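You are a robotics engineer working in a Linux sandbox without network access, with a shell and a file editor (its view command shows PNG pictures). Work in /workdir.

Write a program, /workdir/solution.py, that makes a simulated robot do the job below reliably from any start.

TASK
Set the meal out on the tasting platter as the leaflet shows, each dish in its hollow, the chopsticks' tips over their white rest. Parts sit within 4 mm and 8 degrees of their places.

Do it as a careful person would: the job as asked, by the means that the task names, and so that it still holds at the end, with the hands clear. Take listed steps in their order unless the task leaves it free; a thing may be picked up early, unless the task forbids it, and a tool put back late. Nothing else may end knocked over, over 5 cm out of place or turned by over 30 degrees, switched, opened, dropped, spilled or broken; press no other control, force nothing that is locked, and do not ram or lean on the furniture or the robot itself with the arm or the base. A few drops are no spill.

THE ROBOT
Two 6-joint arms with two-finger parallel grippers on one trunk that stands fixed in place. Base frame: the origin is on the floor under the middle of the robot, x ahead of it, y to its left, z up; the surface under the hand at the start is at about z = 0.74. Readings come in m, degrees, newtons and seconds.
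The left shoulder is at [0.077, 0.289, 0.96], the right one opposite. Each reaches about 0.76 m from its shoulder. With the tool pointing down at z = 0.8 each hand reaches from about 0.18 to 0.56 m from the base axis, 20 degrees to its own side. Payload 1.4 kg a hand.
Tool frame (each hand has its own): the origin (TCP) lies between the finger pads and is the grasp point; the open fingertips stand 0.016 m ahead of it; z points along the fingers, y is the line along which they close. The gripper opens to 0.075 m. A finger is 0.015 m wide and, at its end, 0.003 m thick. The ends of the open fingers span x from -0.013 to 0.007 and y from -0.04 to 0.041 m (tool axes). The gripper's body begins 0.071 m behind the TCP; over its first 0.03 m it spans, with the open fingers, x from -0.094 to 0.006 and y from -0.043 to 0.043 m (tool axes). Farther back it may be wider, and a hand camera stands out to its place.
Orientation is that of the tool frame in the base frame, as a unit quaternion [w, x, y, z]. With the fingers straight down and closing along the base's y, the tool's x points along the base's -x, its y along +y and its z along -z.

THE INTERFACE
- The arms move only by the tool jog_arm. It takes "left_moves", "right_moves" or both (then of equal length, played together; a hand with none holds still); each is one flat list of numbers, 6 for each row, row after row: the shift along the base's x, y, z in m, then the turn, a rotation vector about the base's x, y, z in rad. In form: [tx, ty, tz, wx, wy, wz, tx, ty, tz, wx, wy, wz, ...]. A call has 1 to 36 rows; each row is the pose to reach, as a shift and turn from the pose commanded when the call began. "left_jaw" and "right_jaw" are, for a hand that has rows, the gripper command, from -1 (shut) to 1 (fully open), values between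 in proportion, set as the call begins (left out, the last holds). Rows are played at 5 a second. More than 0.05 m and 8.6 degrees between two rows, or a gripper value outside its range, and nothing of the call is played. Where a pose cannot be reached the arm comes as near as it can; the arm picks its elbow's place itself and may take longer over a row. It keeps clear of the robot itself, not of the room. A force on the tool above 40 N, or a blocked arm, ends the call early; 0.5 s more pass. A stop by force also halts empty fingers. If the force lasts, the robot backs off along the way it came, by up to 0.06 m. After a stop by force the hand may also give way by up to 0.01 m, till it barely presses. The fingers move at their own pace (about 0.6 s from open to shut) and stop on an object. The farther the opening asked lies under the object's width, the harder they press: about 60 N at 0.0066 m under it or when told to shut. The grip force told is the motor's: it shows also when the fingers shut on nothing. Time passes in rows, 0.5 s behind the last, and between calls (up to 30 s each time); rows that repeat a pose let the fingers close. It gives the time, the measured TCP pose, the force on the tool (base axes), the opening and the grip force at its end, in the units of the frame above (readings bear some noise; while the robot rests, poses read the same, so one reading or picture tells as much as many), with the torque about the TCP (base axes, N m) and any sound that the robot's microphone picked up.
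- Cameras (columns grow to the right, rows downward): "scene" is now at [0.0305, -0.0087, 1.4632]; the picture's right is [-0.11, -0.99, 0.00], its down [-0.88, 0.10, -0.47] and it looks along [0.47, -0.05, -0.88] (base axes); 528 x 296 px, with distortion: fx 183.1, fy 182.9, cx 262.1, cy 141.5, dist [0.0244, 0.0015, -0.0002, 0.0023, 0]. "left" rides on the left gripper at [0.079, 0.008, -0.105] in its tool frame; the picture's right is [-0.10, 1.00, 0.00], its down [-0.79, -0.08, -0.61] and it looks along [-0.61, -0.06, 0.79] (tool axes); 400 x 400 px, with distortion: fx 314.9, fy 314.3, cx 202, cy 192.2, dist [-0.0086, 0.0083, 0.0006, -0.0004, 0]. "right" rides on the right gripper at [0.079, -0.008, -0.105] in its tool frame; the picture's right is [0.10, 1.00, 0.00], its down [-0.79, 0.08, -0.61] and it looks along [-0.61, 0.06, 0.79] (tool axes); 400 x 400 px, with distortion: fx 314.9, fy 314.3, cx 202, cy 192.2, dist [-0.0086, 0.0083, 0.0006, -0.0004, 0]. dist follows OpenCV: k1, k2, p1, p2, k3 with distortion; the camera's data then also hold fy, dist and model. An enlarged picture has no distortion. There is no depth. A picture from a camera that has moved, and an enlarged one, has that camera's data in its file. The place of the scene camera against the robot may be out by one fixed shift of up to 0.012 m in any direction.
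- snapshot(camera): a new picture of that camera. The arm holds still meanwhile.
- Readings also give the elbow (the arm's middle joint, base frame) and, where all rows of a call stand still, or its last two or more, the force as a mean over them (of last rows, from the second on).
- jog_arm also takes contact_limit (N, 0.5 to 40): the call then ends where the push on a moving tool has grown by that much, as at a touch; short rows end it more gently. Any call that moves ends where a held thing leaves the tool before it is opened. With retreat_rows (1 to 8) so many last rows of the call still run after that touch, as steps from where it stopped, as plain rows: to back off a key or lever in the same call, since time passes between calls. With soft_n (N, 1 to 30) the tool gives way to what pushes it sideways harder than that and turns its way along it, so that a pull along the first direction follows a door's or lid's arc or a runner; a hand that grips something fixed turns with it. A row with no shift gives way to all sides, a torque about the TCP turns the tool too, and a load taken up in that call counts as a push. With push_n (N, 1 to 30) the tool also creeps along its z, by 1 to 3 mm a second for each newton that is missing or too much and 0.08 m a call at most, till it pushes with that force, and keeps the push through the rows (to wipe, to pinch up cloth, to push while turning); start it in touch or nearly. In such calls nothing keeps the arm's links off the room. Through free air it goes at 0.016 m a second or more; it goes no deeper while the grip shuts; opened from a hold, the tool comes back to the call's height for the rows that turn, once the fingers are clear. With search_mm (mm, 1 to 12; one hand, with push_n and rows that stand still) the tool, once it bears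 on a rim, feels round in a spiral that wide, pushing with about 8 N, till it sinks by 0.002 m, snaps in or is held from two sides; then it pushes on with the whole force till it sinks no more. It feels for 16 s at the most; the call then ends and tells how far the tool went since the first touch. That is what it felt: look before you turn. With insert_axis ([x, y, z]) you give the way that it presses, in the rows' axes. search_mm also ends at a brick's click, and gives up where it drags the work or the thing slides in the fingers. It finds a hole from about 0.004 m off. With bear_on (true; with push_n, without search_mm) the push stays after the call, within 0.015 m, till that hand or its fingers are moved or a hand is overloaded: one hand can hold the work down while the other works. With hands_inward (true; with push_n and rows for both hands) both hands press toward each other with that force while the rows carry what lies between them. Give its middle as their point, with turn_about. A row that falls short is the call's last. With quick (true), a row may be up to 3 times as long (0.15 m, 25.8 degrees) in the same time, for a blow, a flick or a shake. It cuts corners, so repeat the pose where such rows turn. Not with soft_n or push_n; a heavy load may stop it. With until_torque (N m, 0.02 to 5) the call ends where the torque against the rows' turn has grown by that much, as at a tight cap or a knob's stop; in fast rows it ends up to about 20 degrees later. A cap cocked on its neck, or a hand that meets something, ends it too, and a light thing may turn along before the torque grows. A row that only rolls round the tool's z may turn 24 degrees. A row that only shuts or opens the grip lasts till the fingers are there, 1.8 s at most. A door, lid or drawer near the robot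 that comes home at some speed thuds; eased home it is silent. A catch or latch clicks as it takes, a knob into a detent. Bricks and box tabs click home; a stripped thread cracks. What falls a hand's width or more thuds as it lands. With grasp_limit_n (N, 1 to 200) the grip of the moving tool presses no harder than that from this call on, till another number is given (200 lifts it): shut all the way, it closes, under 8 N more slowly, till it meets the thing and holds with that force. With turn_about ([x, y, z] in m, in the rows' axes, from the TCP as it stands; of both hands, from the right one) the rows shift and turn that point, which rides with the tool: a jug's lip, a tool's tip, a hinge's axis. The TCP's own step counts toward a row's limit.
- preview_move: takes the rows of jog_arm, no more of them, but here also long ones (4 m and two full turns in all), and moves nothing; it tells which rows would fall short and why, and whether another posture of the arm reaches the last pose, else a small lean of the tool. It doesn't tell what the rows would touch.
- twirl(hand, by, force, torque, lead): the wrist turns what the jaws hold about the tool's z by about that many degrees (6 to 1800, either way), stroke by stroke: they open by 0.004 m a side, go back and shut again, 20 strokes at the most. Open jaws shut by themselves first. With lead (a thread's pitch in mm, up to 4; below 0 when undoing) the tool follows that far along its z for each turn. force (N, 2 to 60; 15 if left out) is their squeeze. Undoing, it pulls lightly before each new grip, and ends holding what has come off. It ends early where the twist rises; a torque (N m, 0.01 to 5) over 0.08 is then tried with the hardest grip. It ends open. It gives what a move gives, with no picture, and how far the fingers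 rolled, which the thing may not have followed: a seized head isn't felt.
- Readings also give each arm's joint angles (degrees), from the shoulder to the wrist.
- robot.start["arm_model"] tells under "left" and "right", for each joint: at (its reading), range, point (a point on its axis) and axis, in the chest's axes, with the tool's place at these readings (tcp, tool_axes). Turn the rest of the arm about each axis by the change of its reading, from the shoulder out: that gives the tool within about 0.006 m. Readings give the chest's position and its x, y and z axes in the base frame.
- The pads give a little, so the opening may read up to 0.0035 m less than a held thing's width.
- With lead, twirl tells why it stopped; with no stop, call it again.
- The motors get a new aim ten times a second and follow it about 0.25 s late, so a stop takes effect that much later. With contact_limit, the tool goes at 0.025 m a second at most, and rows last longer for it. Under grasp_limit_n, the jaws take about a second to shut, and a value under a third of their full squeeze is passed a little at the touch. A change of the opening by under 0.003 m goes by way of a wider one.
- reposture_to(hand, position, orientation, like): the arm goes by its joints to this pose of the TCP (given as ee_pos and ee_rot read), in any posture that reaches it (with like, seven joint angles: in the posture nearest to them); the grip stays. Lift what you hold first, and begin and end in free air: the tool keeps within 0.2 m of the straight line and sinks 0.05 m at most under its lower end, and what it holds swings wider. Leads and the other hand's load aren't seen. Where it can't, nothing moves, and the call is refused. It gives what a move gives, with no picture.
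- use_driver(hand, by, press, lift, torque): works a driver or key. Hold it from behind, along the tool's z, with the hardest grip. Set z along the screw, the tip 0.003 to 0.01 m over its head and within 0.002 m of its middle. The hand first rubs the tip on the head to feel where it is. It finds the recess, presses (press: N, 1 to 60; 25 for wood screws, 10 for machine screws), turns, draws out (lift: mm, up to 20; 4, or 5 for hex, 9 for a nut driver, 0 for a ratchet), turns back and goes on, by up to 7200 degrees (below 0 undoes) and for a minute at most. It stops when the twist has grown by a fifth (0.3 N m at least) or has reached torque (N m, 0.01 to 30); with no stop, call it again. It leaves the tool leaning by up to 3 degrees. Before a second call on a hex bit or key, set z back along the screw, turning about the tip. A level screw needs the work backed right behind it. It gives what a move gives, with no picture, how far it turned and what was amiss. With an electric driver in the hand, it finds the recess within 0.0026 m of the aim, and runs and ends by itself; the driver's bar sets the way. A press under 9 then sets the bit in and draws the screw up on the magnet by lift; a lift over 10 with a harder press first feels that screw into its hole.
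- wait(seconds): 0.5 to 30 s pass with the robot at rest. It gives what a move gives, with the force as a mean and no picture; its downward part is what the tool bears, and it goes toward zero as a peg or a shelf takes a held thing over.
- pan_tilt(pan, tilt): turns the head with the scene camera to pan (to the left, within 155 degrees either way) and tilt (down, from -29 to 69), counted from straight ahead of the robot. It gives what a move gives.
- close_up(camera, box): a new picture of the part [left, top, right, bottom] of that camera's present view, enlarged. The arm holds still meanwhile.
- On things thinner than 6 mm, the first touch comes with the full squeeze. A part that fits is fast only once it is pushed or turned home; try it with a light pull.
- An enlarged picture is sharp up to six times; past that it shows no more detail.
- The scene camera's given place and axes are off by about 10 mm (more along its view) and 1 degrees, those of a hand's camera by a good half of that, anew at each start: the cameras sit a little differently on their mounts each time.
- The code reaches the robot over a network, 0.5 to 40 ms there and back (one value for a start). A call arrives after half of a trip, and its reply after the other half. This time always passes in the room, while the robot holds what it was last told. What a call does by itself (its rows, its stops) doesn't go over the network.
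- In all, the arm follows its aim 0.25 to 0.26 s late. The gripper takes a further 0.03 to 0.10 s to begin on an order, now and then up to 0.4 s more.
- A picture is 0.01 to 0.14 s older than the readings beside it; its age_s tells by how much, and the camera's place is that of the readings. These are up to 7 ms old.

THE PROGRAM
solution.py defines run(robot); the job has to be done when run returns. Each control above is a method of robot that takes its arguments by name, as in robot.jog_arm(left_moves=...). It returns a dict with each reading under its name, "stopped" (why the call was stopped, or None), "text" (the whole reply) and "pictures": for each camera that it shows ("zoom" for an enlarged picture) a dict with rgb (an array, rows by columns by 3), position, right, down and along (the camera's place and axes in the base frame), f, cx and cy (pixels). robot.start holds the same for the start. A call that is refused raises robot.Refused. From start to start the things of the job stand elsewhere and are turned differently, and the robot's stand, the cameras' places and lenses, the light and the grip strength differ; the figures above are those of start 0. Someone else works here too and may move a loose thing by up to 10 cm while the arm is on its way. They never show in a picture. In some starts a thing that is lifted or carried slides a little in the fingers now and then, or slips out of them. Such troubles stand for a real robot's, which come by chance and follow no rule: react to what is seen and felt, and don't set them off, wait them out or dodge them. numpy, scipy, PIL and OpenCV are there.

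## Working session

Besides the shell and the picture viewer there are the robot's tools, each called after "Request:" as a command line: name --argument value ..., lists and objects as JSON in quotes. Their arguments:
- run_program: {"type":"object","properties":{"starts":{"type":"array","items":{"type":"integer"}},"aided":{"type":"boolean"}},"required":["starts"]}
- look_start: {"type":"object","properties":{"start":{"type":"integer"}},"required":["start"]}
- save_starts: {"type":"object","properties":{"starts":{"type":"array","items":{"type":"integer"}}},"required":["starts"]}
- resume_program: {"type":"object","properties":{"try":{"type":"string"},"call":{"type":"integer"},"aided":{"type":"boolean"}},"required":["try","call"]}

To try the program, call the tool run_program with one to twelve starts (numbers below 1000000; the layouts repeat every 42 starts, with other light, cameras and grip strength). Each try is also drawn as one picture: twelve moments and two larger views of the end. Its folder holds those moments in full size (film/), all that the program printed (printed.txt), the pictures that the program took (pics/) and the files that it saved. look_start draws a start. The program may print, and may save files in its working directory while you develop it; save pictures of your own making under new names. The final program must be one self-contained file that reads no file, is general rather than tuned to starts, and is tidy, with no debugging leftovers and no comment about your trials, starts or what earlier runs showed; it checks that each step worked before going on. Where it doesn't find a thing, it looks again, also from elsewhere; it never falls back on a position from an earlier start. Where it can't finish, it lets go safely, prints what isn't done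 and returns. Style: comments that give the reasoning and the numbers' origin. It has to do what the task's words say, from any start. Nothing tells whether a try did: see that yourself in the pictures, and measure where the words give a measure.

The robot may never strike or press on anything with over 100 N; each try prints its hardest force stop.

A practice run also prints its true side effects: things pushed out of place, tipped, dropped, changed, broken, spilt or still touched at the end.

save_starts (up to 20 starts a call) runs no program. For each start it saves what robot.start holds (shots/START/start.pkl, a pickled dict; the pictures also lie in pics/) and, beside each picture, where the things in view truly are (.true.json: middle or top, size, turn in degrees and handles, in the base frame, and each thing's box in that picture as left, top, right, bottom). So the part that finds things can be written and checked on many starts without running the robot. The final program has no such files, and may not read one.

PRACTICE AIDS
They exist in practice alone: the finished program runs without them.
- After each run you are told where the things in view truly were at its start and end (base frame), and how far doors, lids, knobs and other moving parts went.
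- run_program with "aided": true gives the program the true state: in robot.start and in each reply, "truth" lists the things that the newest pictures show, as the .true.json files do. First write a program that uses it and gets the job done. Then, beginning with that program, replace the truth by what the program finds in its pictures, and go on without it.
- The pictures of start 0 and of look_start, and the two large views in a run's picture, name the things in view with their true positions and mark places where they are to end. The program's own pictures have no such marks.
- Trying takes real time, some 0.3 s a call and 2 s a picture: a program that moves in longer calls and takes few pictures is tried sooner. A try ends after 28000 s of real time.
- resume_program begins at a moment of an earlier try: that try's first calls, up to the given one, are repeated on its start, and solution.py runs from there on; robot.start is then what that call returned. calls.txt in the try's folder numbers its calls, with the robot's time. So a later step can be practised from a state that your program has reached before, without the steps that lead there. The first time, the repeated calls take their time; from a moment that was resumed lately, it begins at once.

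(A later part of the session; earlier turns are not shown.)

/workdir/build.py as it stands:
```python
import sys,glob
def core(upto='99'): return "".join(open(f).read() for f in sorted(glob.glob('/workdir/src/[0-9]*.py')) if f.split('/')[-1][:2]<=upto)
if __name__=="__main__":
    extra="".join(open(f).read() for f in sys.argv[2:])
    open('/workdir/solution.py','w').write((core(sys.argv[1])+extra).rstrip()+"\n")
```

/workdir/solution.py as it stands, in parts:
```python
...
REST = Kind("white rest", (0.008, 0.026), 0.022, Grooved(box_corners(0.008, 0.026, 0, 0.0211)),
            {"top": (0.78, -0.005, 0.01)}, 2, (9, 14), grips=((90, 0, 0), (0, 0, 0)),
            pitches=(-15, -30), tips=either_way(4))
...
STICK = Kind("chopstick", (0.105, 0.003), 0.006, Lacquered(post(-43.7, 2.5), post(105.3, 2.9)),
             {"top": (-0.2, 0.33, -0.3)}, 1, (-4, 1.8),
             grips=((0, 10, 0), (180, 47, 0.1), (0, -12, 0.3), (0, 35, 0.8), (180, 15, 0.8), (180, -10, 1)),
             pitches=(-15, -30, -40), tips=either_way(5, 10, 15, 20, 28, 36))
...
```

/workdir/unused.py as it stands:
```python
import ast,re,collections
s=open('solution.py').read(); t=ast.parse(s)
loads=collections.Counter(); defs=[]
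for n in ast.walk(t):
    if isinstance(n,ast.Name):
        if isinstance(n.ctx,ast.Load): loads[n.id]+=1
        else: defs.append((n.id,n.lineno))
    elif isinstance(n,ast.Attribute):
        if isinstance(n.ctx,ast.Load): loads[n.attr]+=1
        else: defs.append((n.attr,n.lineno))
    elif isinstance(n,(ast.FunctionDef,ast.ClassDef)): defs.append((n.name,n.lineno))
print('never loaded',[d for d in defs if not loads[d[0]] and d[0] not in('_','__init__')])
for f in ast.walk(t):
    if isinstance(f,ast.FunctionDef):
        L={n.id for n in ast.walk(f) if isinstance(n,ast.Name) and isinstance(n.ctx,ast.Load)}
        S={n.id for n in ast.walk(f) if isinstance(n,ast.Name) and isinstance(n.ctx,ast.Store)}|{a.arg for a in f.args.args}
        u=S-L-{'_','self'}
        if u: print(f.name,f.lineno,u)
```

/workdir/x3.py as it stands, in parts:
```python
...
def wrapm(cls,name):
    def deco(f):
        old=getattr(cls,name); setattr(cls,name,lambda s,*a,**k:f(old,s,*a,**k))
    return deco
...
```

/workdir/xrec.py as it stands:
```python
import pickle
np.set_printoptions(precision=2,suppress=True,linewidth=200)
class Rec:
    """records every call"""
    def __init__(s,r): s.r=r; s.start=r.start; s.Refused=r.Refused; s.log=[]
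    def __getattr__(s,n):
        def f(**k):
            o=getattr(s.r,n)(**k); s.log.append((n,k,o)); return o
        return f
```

View /workdir/my/t1.png

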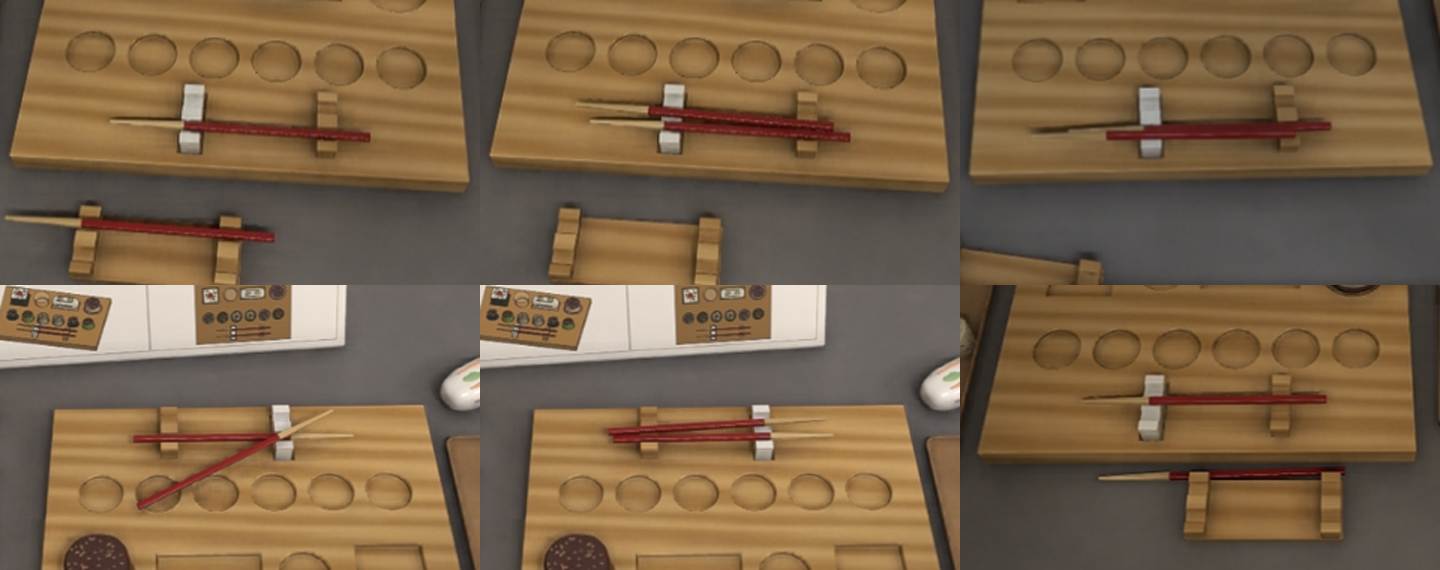

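```bash
cd /workdir && python3 build.py 90 && awk 'length>120' solution.py; python3 unused.py; wc -l solution.py; cat > xonly.py <<'E'
@wrapm(Job,'__init__')
def _(old,s,robot):
    old(s,robot); s.steps=[step for step in s.steps if step[0].kind in (REST,STICK)]
E
python3 build.py 90 xrec.py x3.py xonly.py
```

```text
never loaded [('OUTLINE', 402)]
score 933 {'kind'}
score 951 {'kind'}
2204 solution.py
```

Request:
run_program --starts '[9,25,41,3,12,26]' --aided true

```text
start 9: the program ran to its end; ended at 283 s after 182 calls; force stops 0; side effects: none; picture: runs/051_start9/film.png
truly, at the start (base frame, m): tasting platter middle [0.519, -0.077, 0.76], turned 90.0 degrees; nori sushi piece middle [0.411, 0.185, 0.756], turned 156.0 degrees; cucumber sushi piece middle [0.65, 0.195, 0.752], turned -86.0 degrees; sesame sushi piece middle [0.342, 0.201, 0.752], turned 151.0 degrees; sesame sushi piece middle [0.542, 0.398, 0.752], turned 35.0 degrees; nori sushi piece middle [0.444, 0.291, 0.756], turned 120.0 degrees; cucumber sushi piece middle [0.66, 0.258, 0.752], turned 160.0 degrees; lasagne square middle [0.565, -0.351, 0.762], turned 81.0 degrees; peanut sauce pot middle [0.325, -0.368, 0.756], turned 91.0 degrees; mint summer roll middle [0.68, -0.328, 0.758], turned 120.0 degrees; chopstick rest middle [0.305, -0.205, 0.751], turned -35.0 degrees; red chopstick middle [0.296, -0.045, 0.761], turned -84.0 degrees; red chopstick middle [0.319, -0.042, 0.761], turned -84.0 degrees; chopstick holder middle [0.309, -0.058, 0.751], turned -84.0 degrees; sushi tray middle [0.476, 0.243, 0.745], turned -89.0 degrees; takeaway tray middle [0.5, -0.375, 0.745], turned -90.0 degrees
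truly, at the end (base frame, m): tasting platter middle [0.519, -0.077, 0.76], turned 90.0 degrees; nori sushi piece middle [0.411, 0.185, 0.756], turned 156.0 degrees; cucumber sushi piece middle [0.65, 0.195, 0.752], turned -86.0 degrees; sesame sushi piece middle [0.342, 0.201, 0.752], turned 151.0 degrees; sesame sushi piece middle [0.542, 0.398, 0.752], turned 35.0 degrees; nori sushi piece middle [0.444, 0.291, 0.756], turned 120.0 degrees; cucumber sushi piece middle [0.66, 0.258, 0.752], turned 160.0 degrees; lasagne square middle [0.565, -0.351, 0.762], turned 81.0 degrees; peanut sauce pot middle [0.325, -0.368, 0.756], turned 91.0 degrees; mint summer roll middle [0.68, -0.328, 0.758], turned 120.0 degrees; small cookie sandwich middle [0.643, -0.551, 0.757], turned -121.0 degrees; chopstick rest middle [0.605, -0.116, 0.77], turned -90.0 degrees; red chopstick middle [0.617, -0.077, 0.78], turned 90.0 degrees; red chopstick middle [0.594, -0.077, 0.78], turned 90.0 degrees; sushi tray middle [0.476, 0.243, 0.745], turned -89.0 degrees
The meal is set out.

start 25: the program ran to its end; ended at 258 s after 172 calls; force stops 0; side effects: none; picture: runs/051_start25/film.png
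truly, at the start (base frame, m): tasting platter middle [0.532, 0.064, 0.76], turned -89.0 degrees; nori sushi piece middle [0.489, 0.529, 0.752], turned -10.0 degrees; sesame sushi piece middle [0.544, 0.334, 0.756], turned -142.0 degrees; sesame sushi piece middle [0.419, 0.306, 0.756], turned -120.0 degrees; nori sushi piece middle [0.657, 0.333, 0.752], turned 149.0 degrees; cucumber sushi piece middle [0.314, 0.355, 0.752], turned 27.0 degrees; peanut sauce pot middle [0.466, -0.318, 0.76], turned -82.0 degrees; mint summer roll middle [0.527, -0.228, 0.762], turned 90.0 degrees; small cookie sandwich middle [0.399, -0.442, 0.757], turned 107.0 degrees; chopstick rest middle [0.337, -0.191, 0.751], turned -41.0 degrees; red chopstick middle [0.308, 0.101, 0.761], turned -78.0 degrees; red chopstick middle [0.332, 0.106, 0.761], turned -78.0 degrees; chopstick holder middle [0.323, 0.089, 0.751], turned -78.0 degrees; sushi tray middle [0.5, 0.36, 0.745], turned -90.0 degrees; takeaway tray middle [0.5, -0.275, 0.745], turned -90.0 degrees
truly, at the end (base frame, m): tasting platter middle [0.532, 0.064, 0.76], turned -89.0 degrees; nori sushi piece middle [0.489, 0.529, 0.752], turned -10.0 degrees; cucumber sushi piece middle [0.657, 0.439, 0.752], turned 49.0 degrees; sesame sushi piece middle [0.544, 0.334, 0.756], turned -142.0 degrees; sesame sushi piece middle [0.419, 0.306, 0.756], turned -120.0 degrees; nori sushi piece middle [0.657, 0.333, 0.752], turned 149.0 degrees; cucumber sushi piece middle [0.314, 0.355, 0.752], turned 27.0 degrees; lasagne square middle [0.735, -0.203, 0.758], turned -48.0 degrees; peanut sauce pot middle [0.466, -0.318, 0.76], turned -82.0 degrees; mint summer roll middle [0.527, -0.228, 0.762], turned 90.0 degrees; small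 cookie sandwich middle [0.399, -0.442, 0.757], turned 107.0 degrees; chopstick rest middle [0.445, 0.103, 0.77], turned -89.0 degrees; red chopstick middle [0.458, 0.064, 0.78], turned -89.0 degrees; red chopstick middle [0.434, 0.063, 0.78], turned -89.0 degrees; sushi tray middle [0.5, 0.36, 0.745], turned -90.0 degrees
The meal is set out.

start 41: the program ran to its end; ended at 241 s after 170 calls; force stops 0; side effects: none; picture: runs/051_start41/film.png
truly, at the start (base frame, m): tasting platter middle [0.415, 0.048, 0.76], turned -89.0 degrees; nori sushi piece middle [0.466, 0.306, 0.756], turned 122.0 degrees; cucumber sushi piece middle [0.22, 0.345, 0.752], turned -31.0 degrees; sesame sushi piece middle [0.687, 0.386, 0.752], turned -38.0 degrees; sesame sushi piece middle [0.462, 0.404, 0.756], turned 132.0 degrees; nori sushi piece middle [0.563, 0.371, 0.752], turned -157.0 degrees; cucumber sushi piece middle [0.226, 0.495, 0.752], turned -50.0 degrees; lasagne square middle [0.46, -0.306, 0.762], turned -36.0 degrees; peanut sauce pot middle [0.248, -0.396, 0.756], turned -61.0 degrees; mint summer roll middle [0.594, -0.238, 0.758], turned -123.0 degrees; small cookie sandwich middle [0.349, -0.305, 0.761], turned -29.0 degrees; chopstick rest middle [0.221, -0.218, 0.751], turned 171.0 degrees; red chopstick middle [0.227, 0.076, 0.761], turned -93.0 degrees; red chopstick middle [0.251, 0.075, 0.761], turned -93.0 degrees; sushi tray middle [0.4, 0.36, 0.745], turned -90.0 degrees; takeaway tray middle [0.4, -0.275, 0.745], turned -90.0 degrees
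truly, at the end (base frame, m): tasting platter middle [0.415, 0.048, 0.76], turned -89.0 degrees; nori sushi piece middle [0.466, 0.306, 0.756], turned 122.0 degrees; cucumber sushi piece middle [0.22, 0.345, 0.752], turned -31.0 degrees; sesame sushi piece middle [0.687, 0.386, 0.752], turned -38.0 degrees; sesame sushi piece middle [0.462, 0.404, 0.756], turned 132.0 degrees; nori sushi piece middle [0.563, 0.371, 0.752], turned -157.0 degrees; cucumber sushi piece middle [0.226, 0.495, 0.752], turned -50.0 degrees; lasagne square middle [0.46, -0.306, 0.762], turned -36.0 degrees; peanut sauce pot middle [0.248, -0.396, 0.756], turned -61.0 degrees; mint summer roll middle [0.594, -0.238, 0.758], turned -123.0 degrees; small cookie sandwich middle [0.349, -0.305, 0.761], turned -29.0 degrees; chopstick rest middle [0.328, 0.088, 0.77], turned -89.0 degrees; red chopstick middle [0.317, 0.048, 0.78], turned -89.0 degrees; red chopstick middle [0.342, 0.048, 0.78], turned -90.0 degrees; sushi tray middle [0.4, 0.36, 0.745], turned -90.0 degrees; takeaway tray middle [0.4, -0.275, 0.745], turned -90.0 degrees
The meal is set out.

start 3: the program ran to its end; ended at 263 s after 170 calls; force stops 0; side effects: none; picture: runs/051_start3/film.png
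truly, at the start (base frame, m): tasting platter middle [0.489, -0.007, 0.76], turned -93.0 degrees; nori sushi piece middle [0.447, 0.479, 0.752], turned -106.0 degrees; cucumber sushi piece middle [0.291, 0.432, 0.752], turned 8.0 degrees; sesame sushi piece middle [0.537, 0.439, 0.752], turned -179.0 degrees; sesame sushi piece middle [0.366, 0.31, 0.756], turned -27.0 degrees; nori sushi piece middle [0.613, 0.292, 0.752], turned 6.0 degrees; cucumber sushi piece middle [0.65, 0.395, 0.752], turned -53.0 degrees; lasagne square middle [0.359, -0.449, 0.758], turned 99.0 degrees; peanut sauce pot middle [0.471, -0.488, 0.756], turned 150.0 degrees; mint summer roll middle [0.603, -0.267, 0.759], turned 131.0 degrees; small cookie sandwich middle [0.474, -0.343, 0.761], turned 177.0 degrees; chopstick rest middle [0.32, -0.103, 0.751], turned -27.0 degrees; red chopstick middle [0.292, 0.077, 0.761], turned -94.0 degrees; red chopstick middle [0.316, 0.076, 0.761], turned -94.0 degrees; takeaway tray middle [0.448, -0.322, 0.745], turned -91.0 degrees; sushi tray middle [0.435, 0.298, 0.745], turned -88.0 degrees
truly, at the end (base frame, m): tasting platter middle [0.489, -0.007, 0.76], turned -93.0 degrees; nori sushi piece middle [0.447, 0.479, 0.752], turned -106.0 degrees; cucumber sushi piece middle [0.291, 0.432, 0.752], turned 8.0 degrees; sesame sushi piece middle [0.537, 0.439, 0.752], turned -179.0 degrees; sesame sushi piece middle [0.366, 0.31, 0.756], turned -27.0 degrees; nori sushi piece middle [0.613, 0.292, 0.752], turned 6.0 degrees; cucumber sushi piece middle [0.65, 0.395, 0.752], turned -53.0 degrees; lasagne square middle [0.359, -0.449, 0.758], turned 99.0 degrees; peanut sauce pot middle [0.471, -0.488, 0.756], turned 150.0 degrees; mint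 summer roll middle [0.603, -0.267, 0.759], turned 131.0 degrees; small cookie sandwich middle [0.474, -0.343, 0.761], turned 177.0 degrees; chopstick rest middle [0.405, 0.039, 0.77], turned 87.0 degrees; red chopstick middle [0.416, -0.003, 0.78], turned -93.0 degrees; red chopstick middle [0.392, -0.001, 0.78], turned -93.0 degrees; sushi tray middle [0.435, 0.298, 0.745], turned -88.0 degrees; takeaway tray middle [0.448, -0.322, 0.745], turned -91.0 degrees
The meal is set out.

start 12: the program ran to its end; ended at 210 s after 146 calls; force stops 0; side effects: none; picture: runs/051_start12/film.png
truly, at the start (base frame, m): tasting platter middle [0.489, 0.117, 0.76], turned -90.0 degrees; nori sushi piece middle [0.426, 0.449, 0.756], turned 135.0 degrees; sesame sushi piece middle [0.484, 0.354, 0.756], turned -150.0 degrees; sesame sushi piece middle [0.609, 0.376, 0.752], turned -160.0 degrees; nori sushi piece middle [0.456, 0.558, 0.752], turned -88.0 degrees; cucumber sushi piece middle [0.297, 0.377, 0.752], turned 25.0 degrees; lasagne square middle [0.442, -0.235, 0.762], turned -91.0 degrees; peanut sauce pot middle [0.465, -0.141, 0.76], turned -146.0 degrees; mint summer roll middle [0.577, -0.157, 0.762], turned -91.0 degrees; small cookie sandwich middle [0.279, -0.18, 0.757], turned -69.0 degrees; chopstick rest middle [0.239, 0.017, 0.751], turned 7.0 degrees; red chopstick middle [0.31, 0.075, 0.761], turned -91.0 degrees; red chopstick middle [0.334, 0.074, 0.761], turned -91.0 degrees; chopstick holder middle [0.322, 0.059, 0.751], turned -91.0 degrees; takeaway tray middle [0.5, -0.192, 0.745], turned -94.0 degrees; sushi tray middle [0.45, 0.41, 0.745], turned -90.0 degrees
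truly, at the end (base frame, m): tasting platter middle [0.489, 0.117, 0.76], turned -90.0 degrees; nori sushi piece middle [0.426, 0.449, 0.756], turned 135.0 degrees; cucumber sushi piece middle [0.633, 0.505, 0.752], turned 69.0 degrees; sesame sushi piece middle [0.484, 0.354, 0.756], turned -150.0 degrees; sesame sushi piece middle [0.609, 0.376, 0.752], turned -160.0 degrees; nori sushi piece middle [0.456, 0.558, 0.752], turned -88.0 degrees; cucumber sushi piece middle [0.297, 0.377, 0.752], turned 25.0 degrees; lasagne square middle [0.442, -0.235, 0.762], turned -91.0 degrees; peanut sauce pot middle [0.465, -0.141, 0.76], turned -146.0 degrees; mint summer roll middle [0.577, -0.157, 0.762], turned -91.0 degrees; small cookie sandwich middle [0.279, -0.18, 0.757], turned -69.0 degrees; chopstick rest middle [0.403, 0.157, 0.77], turned -90.0 degrees; red chopstick middle [0.416, 0.117, 0.78], turned -90.0 degrees; red chopstick middle [0.392, 0.116, 0.78], turned -90.0 degrees; sushi tray middle [0.45, 0.41, 0.745], turned -90.0 degrees
The meal is set out.

start 26: the program ran to its end; ended at 232 s after 157 calls; force stops 0; side effects: none; picture: runs/051_start26/film.png
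truly, at the start (base frame, m): tasting platter middle [0.533, -0.053, 0.76], turned -94.0 degrees; nori sushi piece middle [0.344, 0.388, 0.752], turned 34.0 degrees; sesame sushi piece middle [0.607, 0.392, 0.752], turned 10.0 degrees; sesame sushi piece middle [0.354, 0.184, 0.752], turned -16.0 degrees; nori sushi piece middle [0.314, 0.271, 0.752], turned -52.0 degrees; cucumber sushi piece middle [0.481, 0.206, 0.756], turned -14.0 degrees; lasagne square middle [0.517, -0.419, 0.762], turned 39.0 degrees; small cookie sandwich middle [0.435, -0.33, 0.761], turned -90.0 degrees; chopstick rest middle [0.315, -0.346, 0.751], turned 92.0 degrees; red chopstick middle [0.314, 0.043, 0.761], turned -106.0 degrees; red chopstick middle [0.338, 0.037, 0.761], turned -106.0 degrees; chopstick holder middle [0.322, 0.026, 0.751], turned -106.0 degrees; sushi tray middle [0.5, 0.26, 0.745], turned -90.0 degrees; takeaway tray middle [0.5, -0.375, 0.745], turned -90.0 degrees
truly, at the end (base frame, m): tasting platter middle [0.533, -0.053, 0.76], turned -94.0 degrees; nori sushi piece middle [0.344, 0.388, 0.752], turned 34.0 degrees; cucumber sushi piece middle [0.569, 0.288, 0.756], turned 164.0 degrees; sesame sushi piece middle [0.607, 0.392, 0.752], turned 10.0 degrees; sesame sushi piece middle [0.354, 0.184, 0.752], turned -16.0 degrees; nori sushi piece middle [0.314, 0.271, 0.752], turned -52.0 degrees; cucumber sushi piece middle [0.481, 0.206, 0.756], turned -14.0 degrees; lasagne square middle [0.517, -0.419, 0.762], turned 39.0 degrees; peanut sauce pot middle [0.596, -0.528, 0.756], turned 141.0 degrees; mint summer roll middle [0.716, -0.393, 0.758], turned -147.0 degrees; small cookie sandwich middle [0.435, -0.33, 0.761], turned -90.0 degrees;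 chopstick rest middle [0.451, -0.007, 0.77], turned 85.0 degrees; red chopstick middle [0.461, -0.05, 0.78], turned -95.0 degrees; red chopstick middle [0.436, -0.047, 0.78], turned -95.0 degrees; sushi tray middle [0.5, 0.26, 0.745], turned -90.0 degrees
The meal is set out.
```

```bash
cd /workdir && for d in runs/051*; do echo == $d; grep -E "\-\-\-|=>|!!|RELAY|survey|CALL|SLID" $d/log.txt | cut -c1-110; done; grep -n "OUTLINE" solution.py
```

```text
== runs/051_start12
61 --- white rest [23.7 1.4] 0.70 left tilt 15
88   => seen [-1.0 0.5 -0.0] 0d true [-0.6 -0.0 0.0] tilt 0
88 --- chopstick [30.7 7.2] 0.20 left tilt 0
116   => seen [-0.3 0.3 0.0] 0d true [0.5 -1.1 0.0] tilt 0
116 --- chopstick [32.8 7.2] 0.14 left tilt 0
146   => seen [-0.1 -0.3 0.1] 0d true [0.5 -1.2 0.0] tilt 0
146 !! The meal is set out.
== runs/051_start25
61 survey chopst [-23.2 -6.4 -0.2] 0
61 --- white rest [35.3 -18.6] 1.77 left tilt 28
93 survey chopst [-23.2 -6.8 -0.1] 0
93   => seen [0.2 1.6 -0.0] 1d true [0.8 2.2 0.0] tilt 0
93 --- chopstick [32.2 10.5] 0.15 left tilt 0
120   => seen [-2.3 1.7 -0.2] 0d true [-1.5 2.6 0.0] tilt 0
120 --- chopstick [46.9 6.9] 0.15 left tilt 0
145   => seen [-2.0 1.9 -0.2] 0d true [-0.5 2.6 0.0] tilt 0
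145 --- chopstick [34.5 11.0] 0.18 left tilt 0
172   => seen [-1.5 1.4 -0.2] 0d true [23.4 3.5 0.0] tilt 0
172 !! The meal is set out.
== runs/051_start26
61 --- white rest [31.9 -34.5] 0.55 right tilt 10
88   => seen [-0.0 0.1 -0.0] 0d true [0.0 -0.6 0.0] tilt 0
88 --- chopstick [32.2 4.1] 0.63 left tilt 11
126   => seen [0.3 -1.1 -0.2] 0d true [1.3 -2.9 0.0] tilt 0
126 --- chopstick [34.4 3.5] 0.47 left tilt 10
157   => seen [-0.5 -0.1 -0.1] 1d true [0.2 -1.8 0.0] tilt 0
157 !! The meal is set out.
== runs/051_start3
62 --- white rest [32.1 -10.2] 0.45 left tilt 0
88   => seen [-0.9 0.9 -0.0] 0d true [-0.6 0.9 0.0] tilt 0
88 --- chopstick [29.3 7.8] 0.18 left tilt 0
116   => seen [-2.0 2.4 -0.1] 0d true [-1.6 2.3 0.0] tilt 0
116 --- chopstick [41.4 -0.0] 0.13 left tilt 0
142   => seen [-0.8 1.1 -0.1] 0d true [0.4 0.3 0.0] tilt 0
142 --- chopstick [31.7 7.6] 0.13 left tilt 0
170   => seen [-0.7 1.7 -0.1] 0d true [0.4 1.1 0.0] tilt 0
170 !! The meal is set out.
== runs/051_start41
61 survey chopst [25.0 -1.4 -0.0] 0
61 --- white rest [20.7 -21.8] 3.51 right tilt 15
71  RELAY/BACK [31.3 13.3 76.2]
91 survey chopst [25.1 -1.2 -0.0] 0 white  [0.7 -0.8 -2.0] 0
91   => seen [1.0 46.2 3.0] 59d true [0.3 47.0 5.0] tilt 0
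91 --- white rest [31.3 13.4] 0.39 left tilt 0
116 survey chopst [25.1 -1.1 -0.0] 0
116   => seen [0.1 1.4 -0.0] 1d true [-0.7 2.0 0.0] tilt 0
116 --- chopstick [23.6 7.7] 0.26 left tilt 5
143   => seen [0.6 1.8 -0.0] 1d true [0.5 1.5 0.0] tilt 0
143 --- chopstick [21.2 7.8] 1.93 left tilt 22
170 survey chopst [24.3 0.3 -0.1] 0
170   => seen [-0.8 1.8 -0.0] 1d true [-0.5 2.0 0.0] tilt 0
170 !! The meal is set out.
== runs/051_start9
61 --- white rest [30.5 -20.3] 1.69 right tilt 28
88   => seen [0.1 -0.3 -0.0] 1d true [0.3 0.3 0.0] tilt 0
88 --- chopstick [29.6 -4.2] 3.63 right tilt 15
127   => seen [-1.1 -1.0 -0.1] 0d true [0.5 -0.6 0.0] tilt 0
127 --- chopstick [31.9 -3.9] 2.74 right tilt 15
155   => seen [-0.5 -2.7 -0.1] 0d true [0.5 -1.5 0.0] tilt 0
155 --- chopstick [59.1 -7.6] 1.80 right tilt 25
182   => seen [-0.1 -1.3 -0.1] 0d true [1.5 -0.5 0.0] tilt 0
182 !! The meal is set out.
402:    OUTLINE, HOLLOW = 0, 1
428:PLATTER, PLATTER_OUTLINE = Platter(HOLLOWS.values()), Platter([])
842:            rough = Fit(PLATTER_OUTLINE, [picture], pose, doubt, reaches=(40, 20, 10, 5))
863:        pose = Fit(PLATTER_OUTLINE, [picture], pose, doubt, reaches=(25, 15, 8, 4)).posegrep: warning: stray \ before -
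grep: warning: stray \ before -
grep: warning: stray \ before -
grep: warning: stray \ before -
grep: warning: stray \ before -
grep: warning: stray \ before -
grep: warning: stray \ before -
grep: warning: stray \ before -
grep: warning: stray \ before -
grep: warning: stray \ before -
grep: warning: stray \ before -
grep: warning: stray \ before -
```

```bash
cd /workdir && cat src/10_geometry.py | head -60; sed -n 1,45p src/30_platter.py; cat src/50_arm.py
```

```text
from contextlib import suppress
from itertools import cycle, product

import cv2
import numpy as np
from scipy.spatial.transform import Rotation

MM = 1e-3
DEG = np.pi / 180
TABLE = 0.74                              # height of the table top
SIDE = {"left": 1.0, "right": -1.0}


class Trouble(Exception):
    """A step did not work out; the caller looks again and tries anew."""


# ---------------------------------------------------------------- poses
# A pose is a 4 x 4 matrix. Leading axes of an array hold many poses at once.

def shift(x=0.0, y=0.0, z=0.0):
    x, y, z = np.broadcast_arrays(x, y, z)
    T = np.tile(np.eye(4), x.shape + (1, 1))
    T[..., 0, 3], T[..., 1, 3], T[..., 2, 3] = x, y, z
    return T


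def turn(axis, angle):
    i, j = {"x": (1, 2), "y": (2, 0), "z": (0, 1)}[axis]
    T = np.tile(np.eye(4), np.shape(angle) + (1, 1))
    T[..., i, i] = T[..., j, j] = np.cos(angle)
    T[..., j, i] = np.sin(angle)
    T[..., i, j] = -np.sin(angle)
    return T


def twist(v):
    """The pose with the shift v[:3] and the rotation vector v[3:]."""
    v = np.asarray(v, float)
    T = shift(v[..., 0], v[..., 1], v[..., 2])
    T[..., :3, :3] = Rotation.from_rotvec(v[..., 3:]).as_matrix()
    return T


def untwist(T):
    return np.concatenate([T[..., :3, 3], Rotation.from_matrix(T[..., :3, :3]).as_rotvec()], -1)


def inv(T):
    return np.linalg.inv(T)


def apply(T, points):
    return points @ np.swapaxes(T[..., :3, :3], -1, -2) + T[..., None, :3, 3]


def unit(v):
    return v / (np.linalg.norm(v, axis=-1, keepdims=True) + 1e-12)


# ---------------------------------------------------------------- the platter
# Its frame lies on the table under its middle, x to the right and y to the back as the leaflet's
# view from above has it. The measures were taken from close-ups.

PLATTER_HALF = np.array([0.1843, 0.1245])
PLATTER_TOP, HOLLOW_FLOOR = 0.022, 0.019
BACK_ROW, SUSHI_ROW, REST_ROW = 0.066, -0.0217, -0.0855
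SUSHI_X = (np.arange(6) - 2.5) * 0.0538
# Hollows: middle, then the radius or the half sides.
HOLLOWS = {"lasagne": (-0.1244, BACK_ROW, 0.029, 0.029), "pot": (-0.0477, BACK_ROW, 0.0222),
           "roll": (0.0361, BACK_ROW, 0.0455, 0.0207), "cookie": (0.1327, BACK_ROW, 0.030),
           "rest": (-0.0398, REST_ROW, 0.0089, 0.0267),
           **{f"sushi{i}": (x, SUSHI_ROW, 0.0202) for i, x in enumerate(SUSHI_X)}}
WOODEN_REST_X, WOODEN_REST_TOP = 0.070, 0.041
WOOD = np.array([1.293, 1.046, 0.663])    # its colour where the table is plain grey: warmth 0.2


def box_corners(half_x, half_y, low, high):
    return np.array([(x, y, z) for x in (-half_x, half_x) for y in (-half_y, half_y) for z in (low, high)])


def ring(n):
    a = np.arange(n) * 2 * np.pi / n
    return np.c_[np.cos(a), np.sin(a), np.zeros(n)]


def contour(halves, spacing):
    """Points round a circle (one measure) or a rectangle (two), with their outward normals."""
    if len(halves) == 1:
        normals = ring(int(2 * np.pi * halves[0] / spacing))
        return halves[0] * normals, normals
    points, normals = [], []
    for axis in (0, 1):
        n = max(int(2 * halves[1 - axis] / spacing), 3)
        run = np.outer(np.linspace(-1, 1, n) * (halves[1 - axis] - 2 * MM), np.eye(3)[1 - axis])
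        for normal in (np.eye(3)[axis], -np.eye(3)[axis]):
            points.append(run + halves[axis] * normal)
            normals.append(np.tile(normal, (n, 1)))
    return np.concatenate(points), np.concatenate(normals)


class Platter:
    """Its outline, where wood ends, and the dark line round each hollow."""

    OUTLINE, HOLLOW = 0, 1
# ---------------------------------------------------------------- moving an arm

FULL_OPENING = 0.075
FINGERTIP = 0.016                         # ahead of the TCP
# A finger in slices from its tip back: z, its x from and to, and its thickness (from the hand
# camera's pictures).
FINGER = np.array([(16, -6, 5.5, 2.5), (0, -21, 7, 5), (-12, -32, 7, 8), (-52, -64, 8, 25), (-70, -76, 8, 25)]) * MM


def finger_slices(sign, opening, slices):
    return np.array([(x, sign * (opening / 2 + y), z) for z, x0, x1, thick in slices
                     for x in (x0, x1) for y in (0, thick)])


class Arm:
    # Friction holds a joint until the command leads it by this much (from the readings' lag).
    BAND = np.array([0.26, 0.83, 0.5, 0.36, 0.3, 0.33]) * DEG
    PLAY_WIDTH = np.array([0.2, 0.1, 0.1, 0.1, 0.12, 0.1]) * DEG

    def __init__(self, robot, side, calibration):
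        self.robot, self.side, self.cal = robot, side, calibration
        self.read(robot.start)
        self.aim = forward(side, self.q)  # the pose last commanded, from which rows count
        self.band = self.BAND.copy()
        self.droop = np.zeros(6)          # the lead at the middle of the band
        self.calibrated = False
        self.slack = np.zeros(6)          # where each joint is within its play, -1 to 1
        self.least_bend = JOINT_LOW[2] - DEG - ELBOW_CRANK

    def read(self, reply):
        w, x, y, z = reply[self.side + "_ee_rot"]
        pose = shift(*reply[self.side + "_ee_pos"])
        pose[:3, :3] = Rotation.from_quat([x, y, z, w]).as_matrix()
        self.q = inverse(self.side, pose)
        self.opening = reply[self.side + "_opening"]
        self.reading = {name: np.ravel(reply[self.side + key]).tolist() for name, key in
                        (("position", "_ee_pos"), ("orientation", "_ee_rot"), ("like", "_joint angles"))}

    def anchor(self):
        """Make the pose that is read the aim. A stop of either arm shifts both aims, by up to 25 mm."""
        with suppress(self.robot.Refused):
            reply = self.robot.reposture_to(hand=self.side, **self.reading)
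            self.aim = forward(self.side, self.q)
            self.read(reply)

    @property
    def pose(self):
        return self.cal.tool(self.side, self.q, self.slack)

    def play(self, aims, **options):
        """Send these rows. If the arm fell short of the last aim, the aim is first led back."""
        gap = untwist(inv(self.aim) @ aims[0])
        n = int(max(np.linalg.norm(gap[:3]) / 0.045, np.linalg.norm(gap[3:]) / (8 * DEG))) + 1
        aims = np.concatenate([self.aim @ twist(np.outer(np.arange(n) / n, gap)), aims])[1:]
        stopped = None
        for part in np.array_split(aims, int(np.ceil(len(aims) / 36))):
            stopped = stopped or self.send(part, **options)
        return stopped

    def send(self, aims, **options):
        rows = np.c_[aims[:, :3, 3] - self.aim[:3, 3],
                     Rotation.from_matrix(aims[:, :3, :3] @ self.aim[:3, :3].T).as_rotvec()]
        try:
            reply = self.robot.jog_arm(**{self.side + "_moves": rows.ravel().tolist()}, **options)
        except self.robot.Refused as refusal:
            raise Trouble(f"a move was refused: {refusal}")
        self.read(reply)
        stopped = reply["stopped"] or "would meet the robot" in reply["text"] and "it would meet the robot"
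        self.aim = forward(self.side, self.q) if stopped else aims[-1]
        return stopped

    def follow(self, path, learn=True, **options):
        """Play a path of joint angles, one a row. Each joint is led by its friction band, so that
        all start together and end on the path; a joint with next to no way to go is left alone.
        A stretched arm comes to rest later than its readings say, and gets a second for that."""
        trail = np.array([self.q, *path])
        steps = np.diff(trail, axis=0)
        busy = np.ptp(trail, axis=0) > 0.1 * DEG
        heading, headings = np.sign(steps.sum(0)) * busy, []
        for step in steps:
            heading = np.where(busy & (np.abs(step) > 0.02 * DEG), np.sign(step), heading)
            headings.append(heading)
        aims = forward(self.side, path + self.droop + self.band * headings)
        stretched = trail[:, 2].min() < 55 * DEG and np.ptp(trail, axis=0).max() > 6 * DEG
        stopped = self.play(np.array([*aims, *[aims[-1]] * (6 if stretched else 1)]), **options)
        miss = path[-1] - self.q
        for step in steps:
            self.slack = np.clip(self.slack + (step - miss / len(steps)) / self.PLAY_WIDTH, -1, 1)
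        self.cal.moved(self.side, np.linalg.norm(self.q - trail[0]))
        if stopped:
            if "force" in stopped and self.q[2] < ELBOW_CRANK + self.least_bend + 4 * DEG:
                self.least_bend += 3 * DEG    # this arm seems to end short of the usual reach
            raise Trouble(f"the {self.side} arm was stopped: {stopped}")
        if learn and np.abs(miss).max() < 2 * DEG:
            miss = np.clip(miss, -0.6 * DEG, 0.6 * DEG) * (np.abs(steps[-4:].sum(0)) > 0.3 * DEG)
            self.droop += 0.35 * miss
            self.band += 0.06 * miss * heading

    def run(self, way, speed, **options):
        """Go along a finely spaced way of joint angles at up to speed (m/s), easing in and out."""
        poses = forward(self.side, way)
        steps = untwist(inv(poses[:-1]) @ poses[1:])
        # In rows: five a second, and turns of at most 6 degrees, which leaves room for the lead.
        length = np.maximum(np.linalg.norm(steps[:, :3], axis=1) * 5 / speed,
                            np.linalg.norm(steps[:, 3:], axis=1) / min(6 * DEG, 40 * DEG * speed))
        # If a nearly straight elbow turns fast, the hand trails by centimetres that the readings don't
        # show. This allows it 2 degrees a row at 38 degrees, half of what it keeps up with.
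        length = np.maximum(length, np.abs(np.diff(np.log(np.maximum(way[:, 2] - 25 * DEG, 5 * DEG)))) / 0.15)
        length = np.r_[0, np.cumsum(length + 1e-9)]
        n = int(np.ceil(length[-1])) + (2 if length[-1] > 1.5 else 0)
        pace = np.minimum(np.minimum(np.arange(1, n + 1), np.arange(n, 0, -1)), 2.5)
        marks = np.cumsum(pace) / pace.sum() * length[-1]
        self.follow(np.stack([np.interp(marks, length, joint) for joint in way.T], 1), **options)

    def joints(self, poses):
        """The readings that come nearest to these true poses."""
        q = self.cal.joints(self.side, poses, self.slack, self.least_bend)
        return np.clip(q, JOINT_LOW - DEG, JOINT_HIGH + DEG)

    def reached(self, poses):
        return self.cal.tool(self.side, self.joints(poses), self.slack)

    def trace(self, poses, speed, **options):
        """Take the tool through these true poses, of which the first is the present one."""
        way = self.joints(poses)
        slack = np.clip(self.slack + (way[-1] - way[-4]) * 3 / self.PLAY_WIDTH, -1, 1)
        play = self.cal.part((self.side, "play")) * (slack - self.slack)
        s = np.linspace(0, 1, len(way))[:, None]
        self.run(way + (1 - s) * (self.q - way[0]) + s * play, speed, **options)

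    def line(self, pose, speed=0.08, **options):
        start, s = self.pose, np.linspace(0, 1, 20)[:, None]
        self.trace(start @ twist(s * untwist(inv(start) @ pose)), speed, **options)

    def miss(self, pose):
        return self.pose[:3, 3] - pose[:3, 3]

    def swing(self, pose, speed=0.18, inward=0.0):
        self.trace(arc(self.side, self.pose, pose, inward), speed)

    def jaw(self, opening, rows=4, **options):
        """Work the fingers. The joints are eased to the middle of their bands, so none slips."""
        command = float(np.clip(2 * opening / FULL_OPENING - 1, -1, 1))
        aim = forward(self.side, self.q + self.droop)
        self.play(np.tile(aim, (rows, 1, 1)), **{self.side + "_jaw": command}, **options)

    def fingers(self):
        """The hand as its own camera sees it, as convex bodies in the tool frame."""
        bodies = [finger_slices(sign, self.opening, part) for sign in (-1, 1) for part in (FINGER[:3], FINGER[2:])]
        return bodies + [box_corners(0.05, 0.07, -0.075, -0.061) - (0.042, 0, 0)]
```

```bash
cd /workdir && grep -nE '#|"""' src/10_geometry.py src/30_platter.py src/40_calibration.py src/60_eyes.py | cut -d: -f3- | sed -E 's/^ +//' | cut -c1-125 | tail -n +22
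```

```text
# Hollows: middle, then the radius or the half sides.
WOOD = np.array([1.293, 1.046, 0.663])    # its colour where the table is plain grey: warmth 0.2
"""Points round a circle (one measure) or a rectangle (two), with their outward normals."""
"""Its outline, where wood ends, and the dark line round each hollow."""
# Where the eye sees a wall, the line is at the wall's foot; else it is at the rim.
# ---------------------------------------------------------------- calibration
"""One Kalman filter over all that the readings get wrong, fed by every view of the platter.
that wanders with the posture, and the error of the camera's mount."""
# What one view cannot be trusted beyond, however many edges it has.
# How far upper arm, forearm and hand stand out from the joints that carry them.
"""The readings at which the tool truly has this pose."""
"""How the twist of a pose (or a plain vector) that model(x) gives changes with the state."""
"""Take in a pose that was fitted with doubt(model) as its prior."""
"""Take in measured values, unless they lie over five sigma from what is expected."""
"""After some 15 degrees of joint travel, the wandering part is a new one."""
"""The platter lies loose, so it may have slid since it was last seen."""
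# ---------------------------------------------------------------- looking
HEAD_AIMS = [(0, 55), (-8, 58), (8, 52)]  # pans and tilts with the whole table in view
# The point of a fingertip that is outermost in the hand camera's picture, from the inner face.
"""For each yaw and each cell of a plan, how well a template, a function of x and y, fits there."""
"""The template of a rectangle or a disc that has none of its colour in a band round it."""
"""Whether a rectangle at this pose lies under or over these points."""
"""Takes pictures, gives them their true poses, and feeds the calibration."""
self.head = None                  # the scene camera's pose and lens as they are read
"""Each call turns the head to another view of the table, with a somewhat different error."""
"""The spot with this rank in warmth (0 to 1), and all that are like it, have that colour."""
"""Platter and trays cover up to half of the table; its grey is the coolest colour there."""
"""A close-up from the scene camera that holds all these points."""
"""The whole table, sharper than one picture shows it: six close-ups pieced together, each
brought to the overview's exposure."""
"""Fit the platter where the things (their corners) don't hide it, and learn from that."""
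"""The largest patch of wood in the overview; its hollows tell which way round it lies."""
"""Seen against the platter, the two black fingertips fix the camera's place on the hand."""
# The opening rubs out the hollows' dark lines; the tip's last pixels are grown back.
```

```bash
cd /workdir && python3 build.py 90 && cp solution.py my/final_v4.py && rm -rf src_bak8 && cp -r src src_bak8 && tail -5 solution.py && grep -c "truth\|pickle\|open(" solution.py; cat us.py
```

```text
        print("Not done: " + ", ".join(undone) if undone else "The meal is set out.")


def run(robot):
    Job(robot).run()
0
"""score of unaided runs from pasted end positions: start | platter x y yaw | thing x y z [yaw] ... (mm)"""
from sc import *
K={'n':SUSHI['nori'],'c':SUSHI['cucumber'],'s':SUSHI['sesame'],'L':LASAGNE,'P':POT,'R':ROLL,'K':COOKIE,'W':REST,'S':STICK}
Z={'n':771,'c':771,'s':771,'L':777,'P':774,'R':777,'K':776,'W':770,'S':780}
for line in sys.stdin:
    if not line.strip(): continue
    st,pl,*th=[p.split() for p in line.split(',')]; pl=np.array(pl,float)*(1e-3,1e-3,1)
    print(st[0],brief(score(pl,[(K[t[0]],float(t[1])/1e3,float(t[2])/1e3,Z[t[0]]/1e3,float(t[3]) if len(t)>3 else 0,0) for t in th])))
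```

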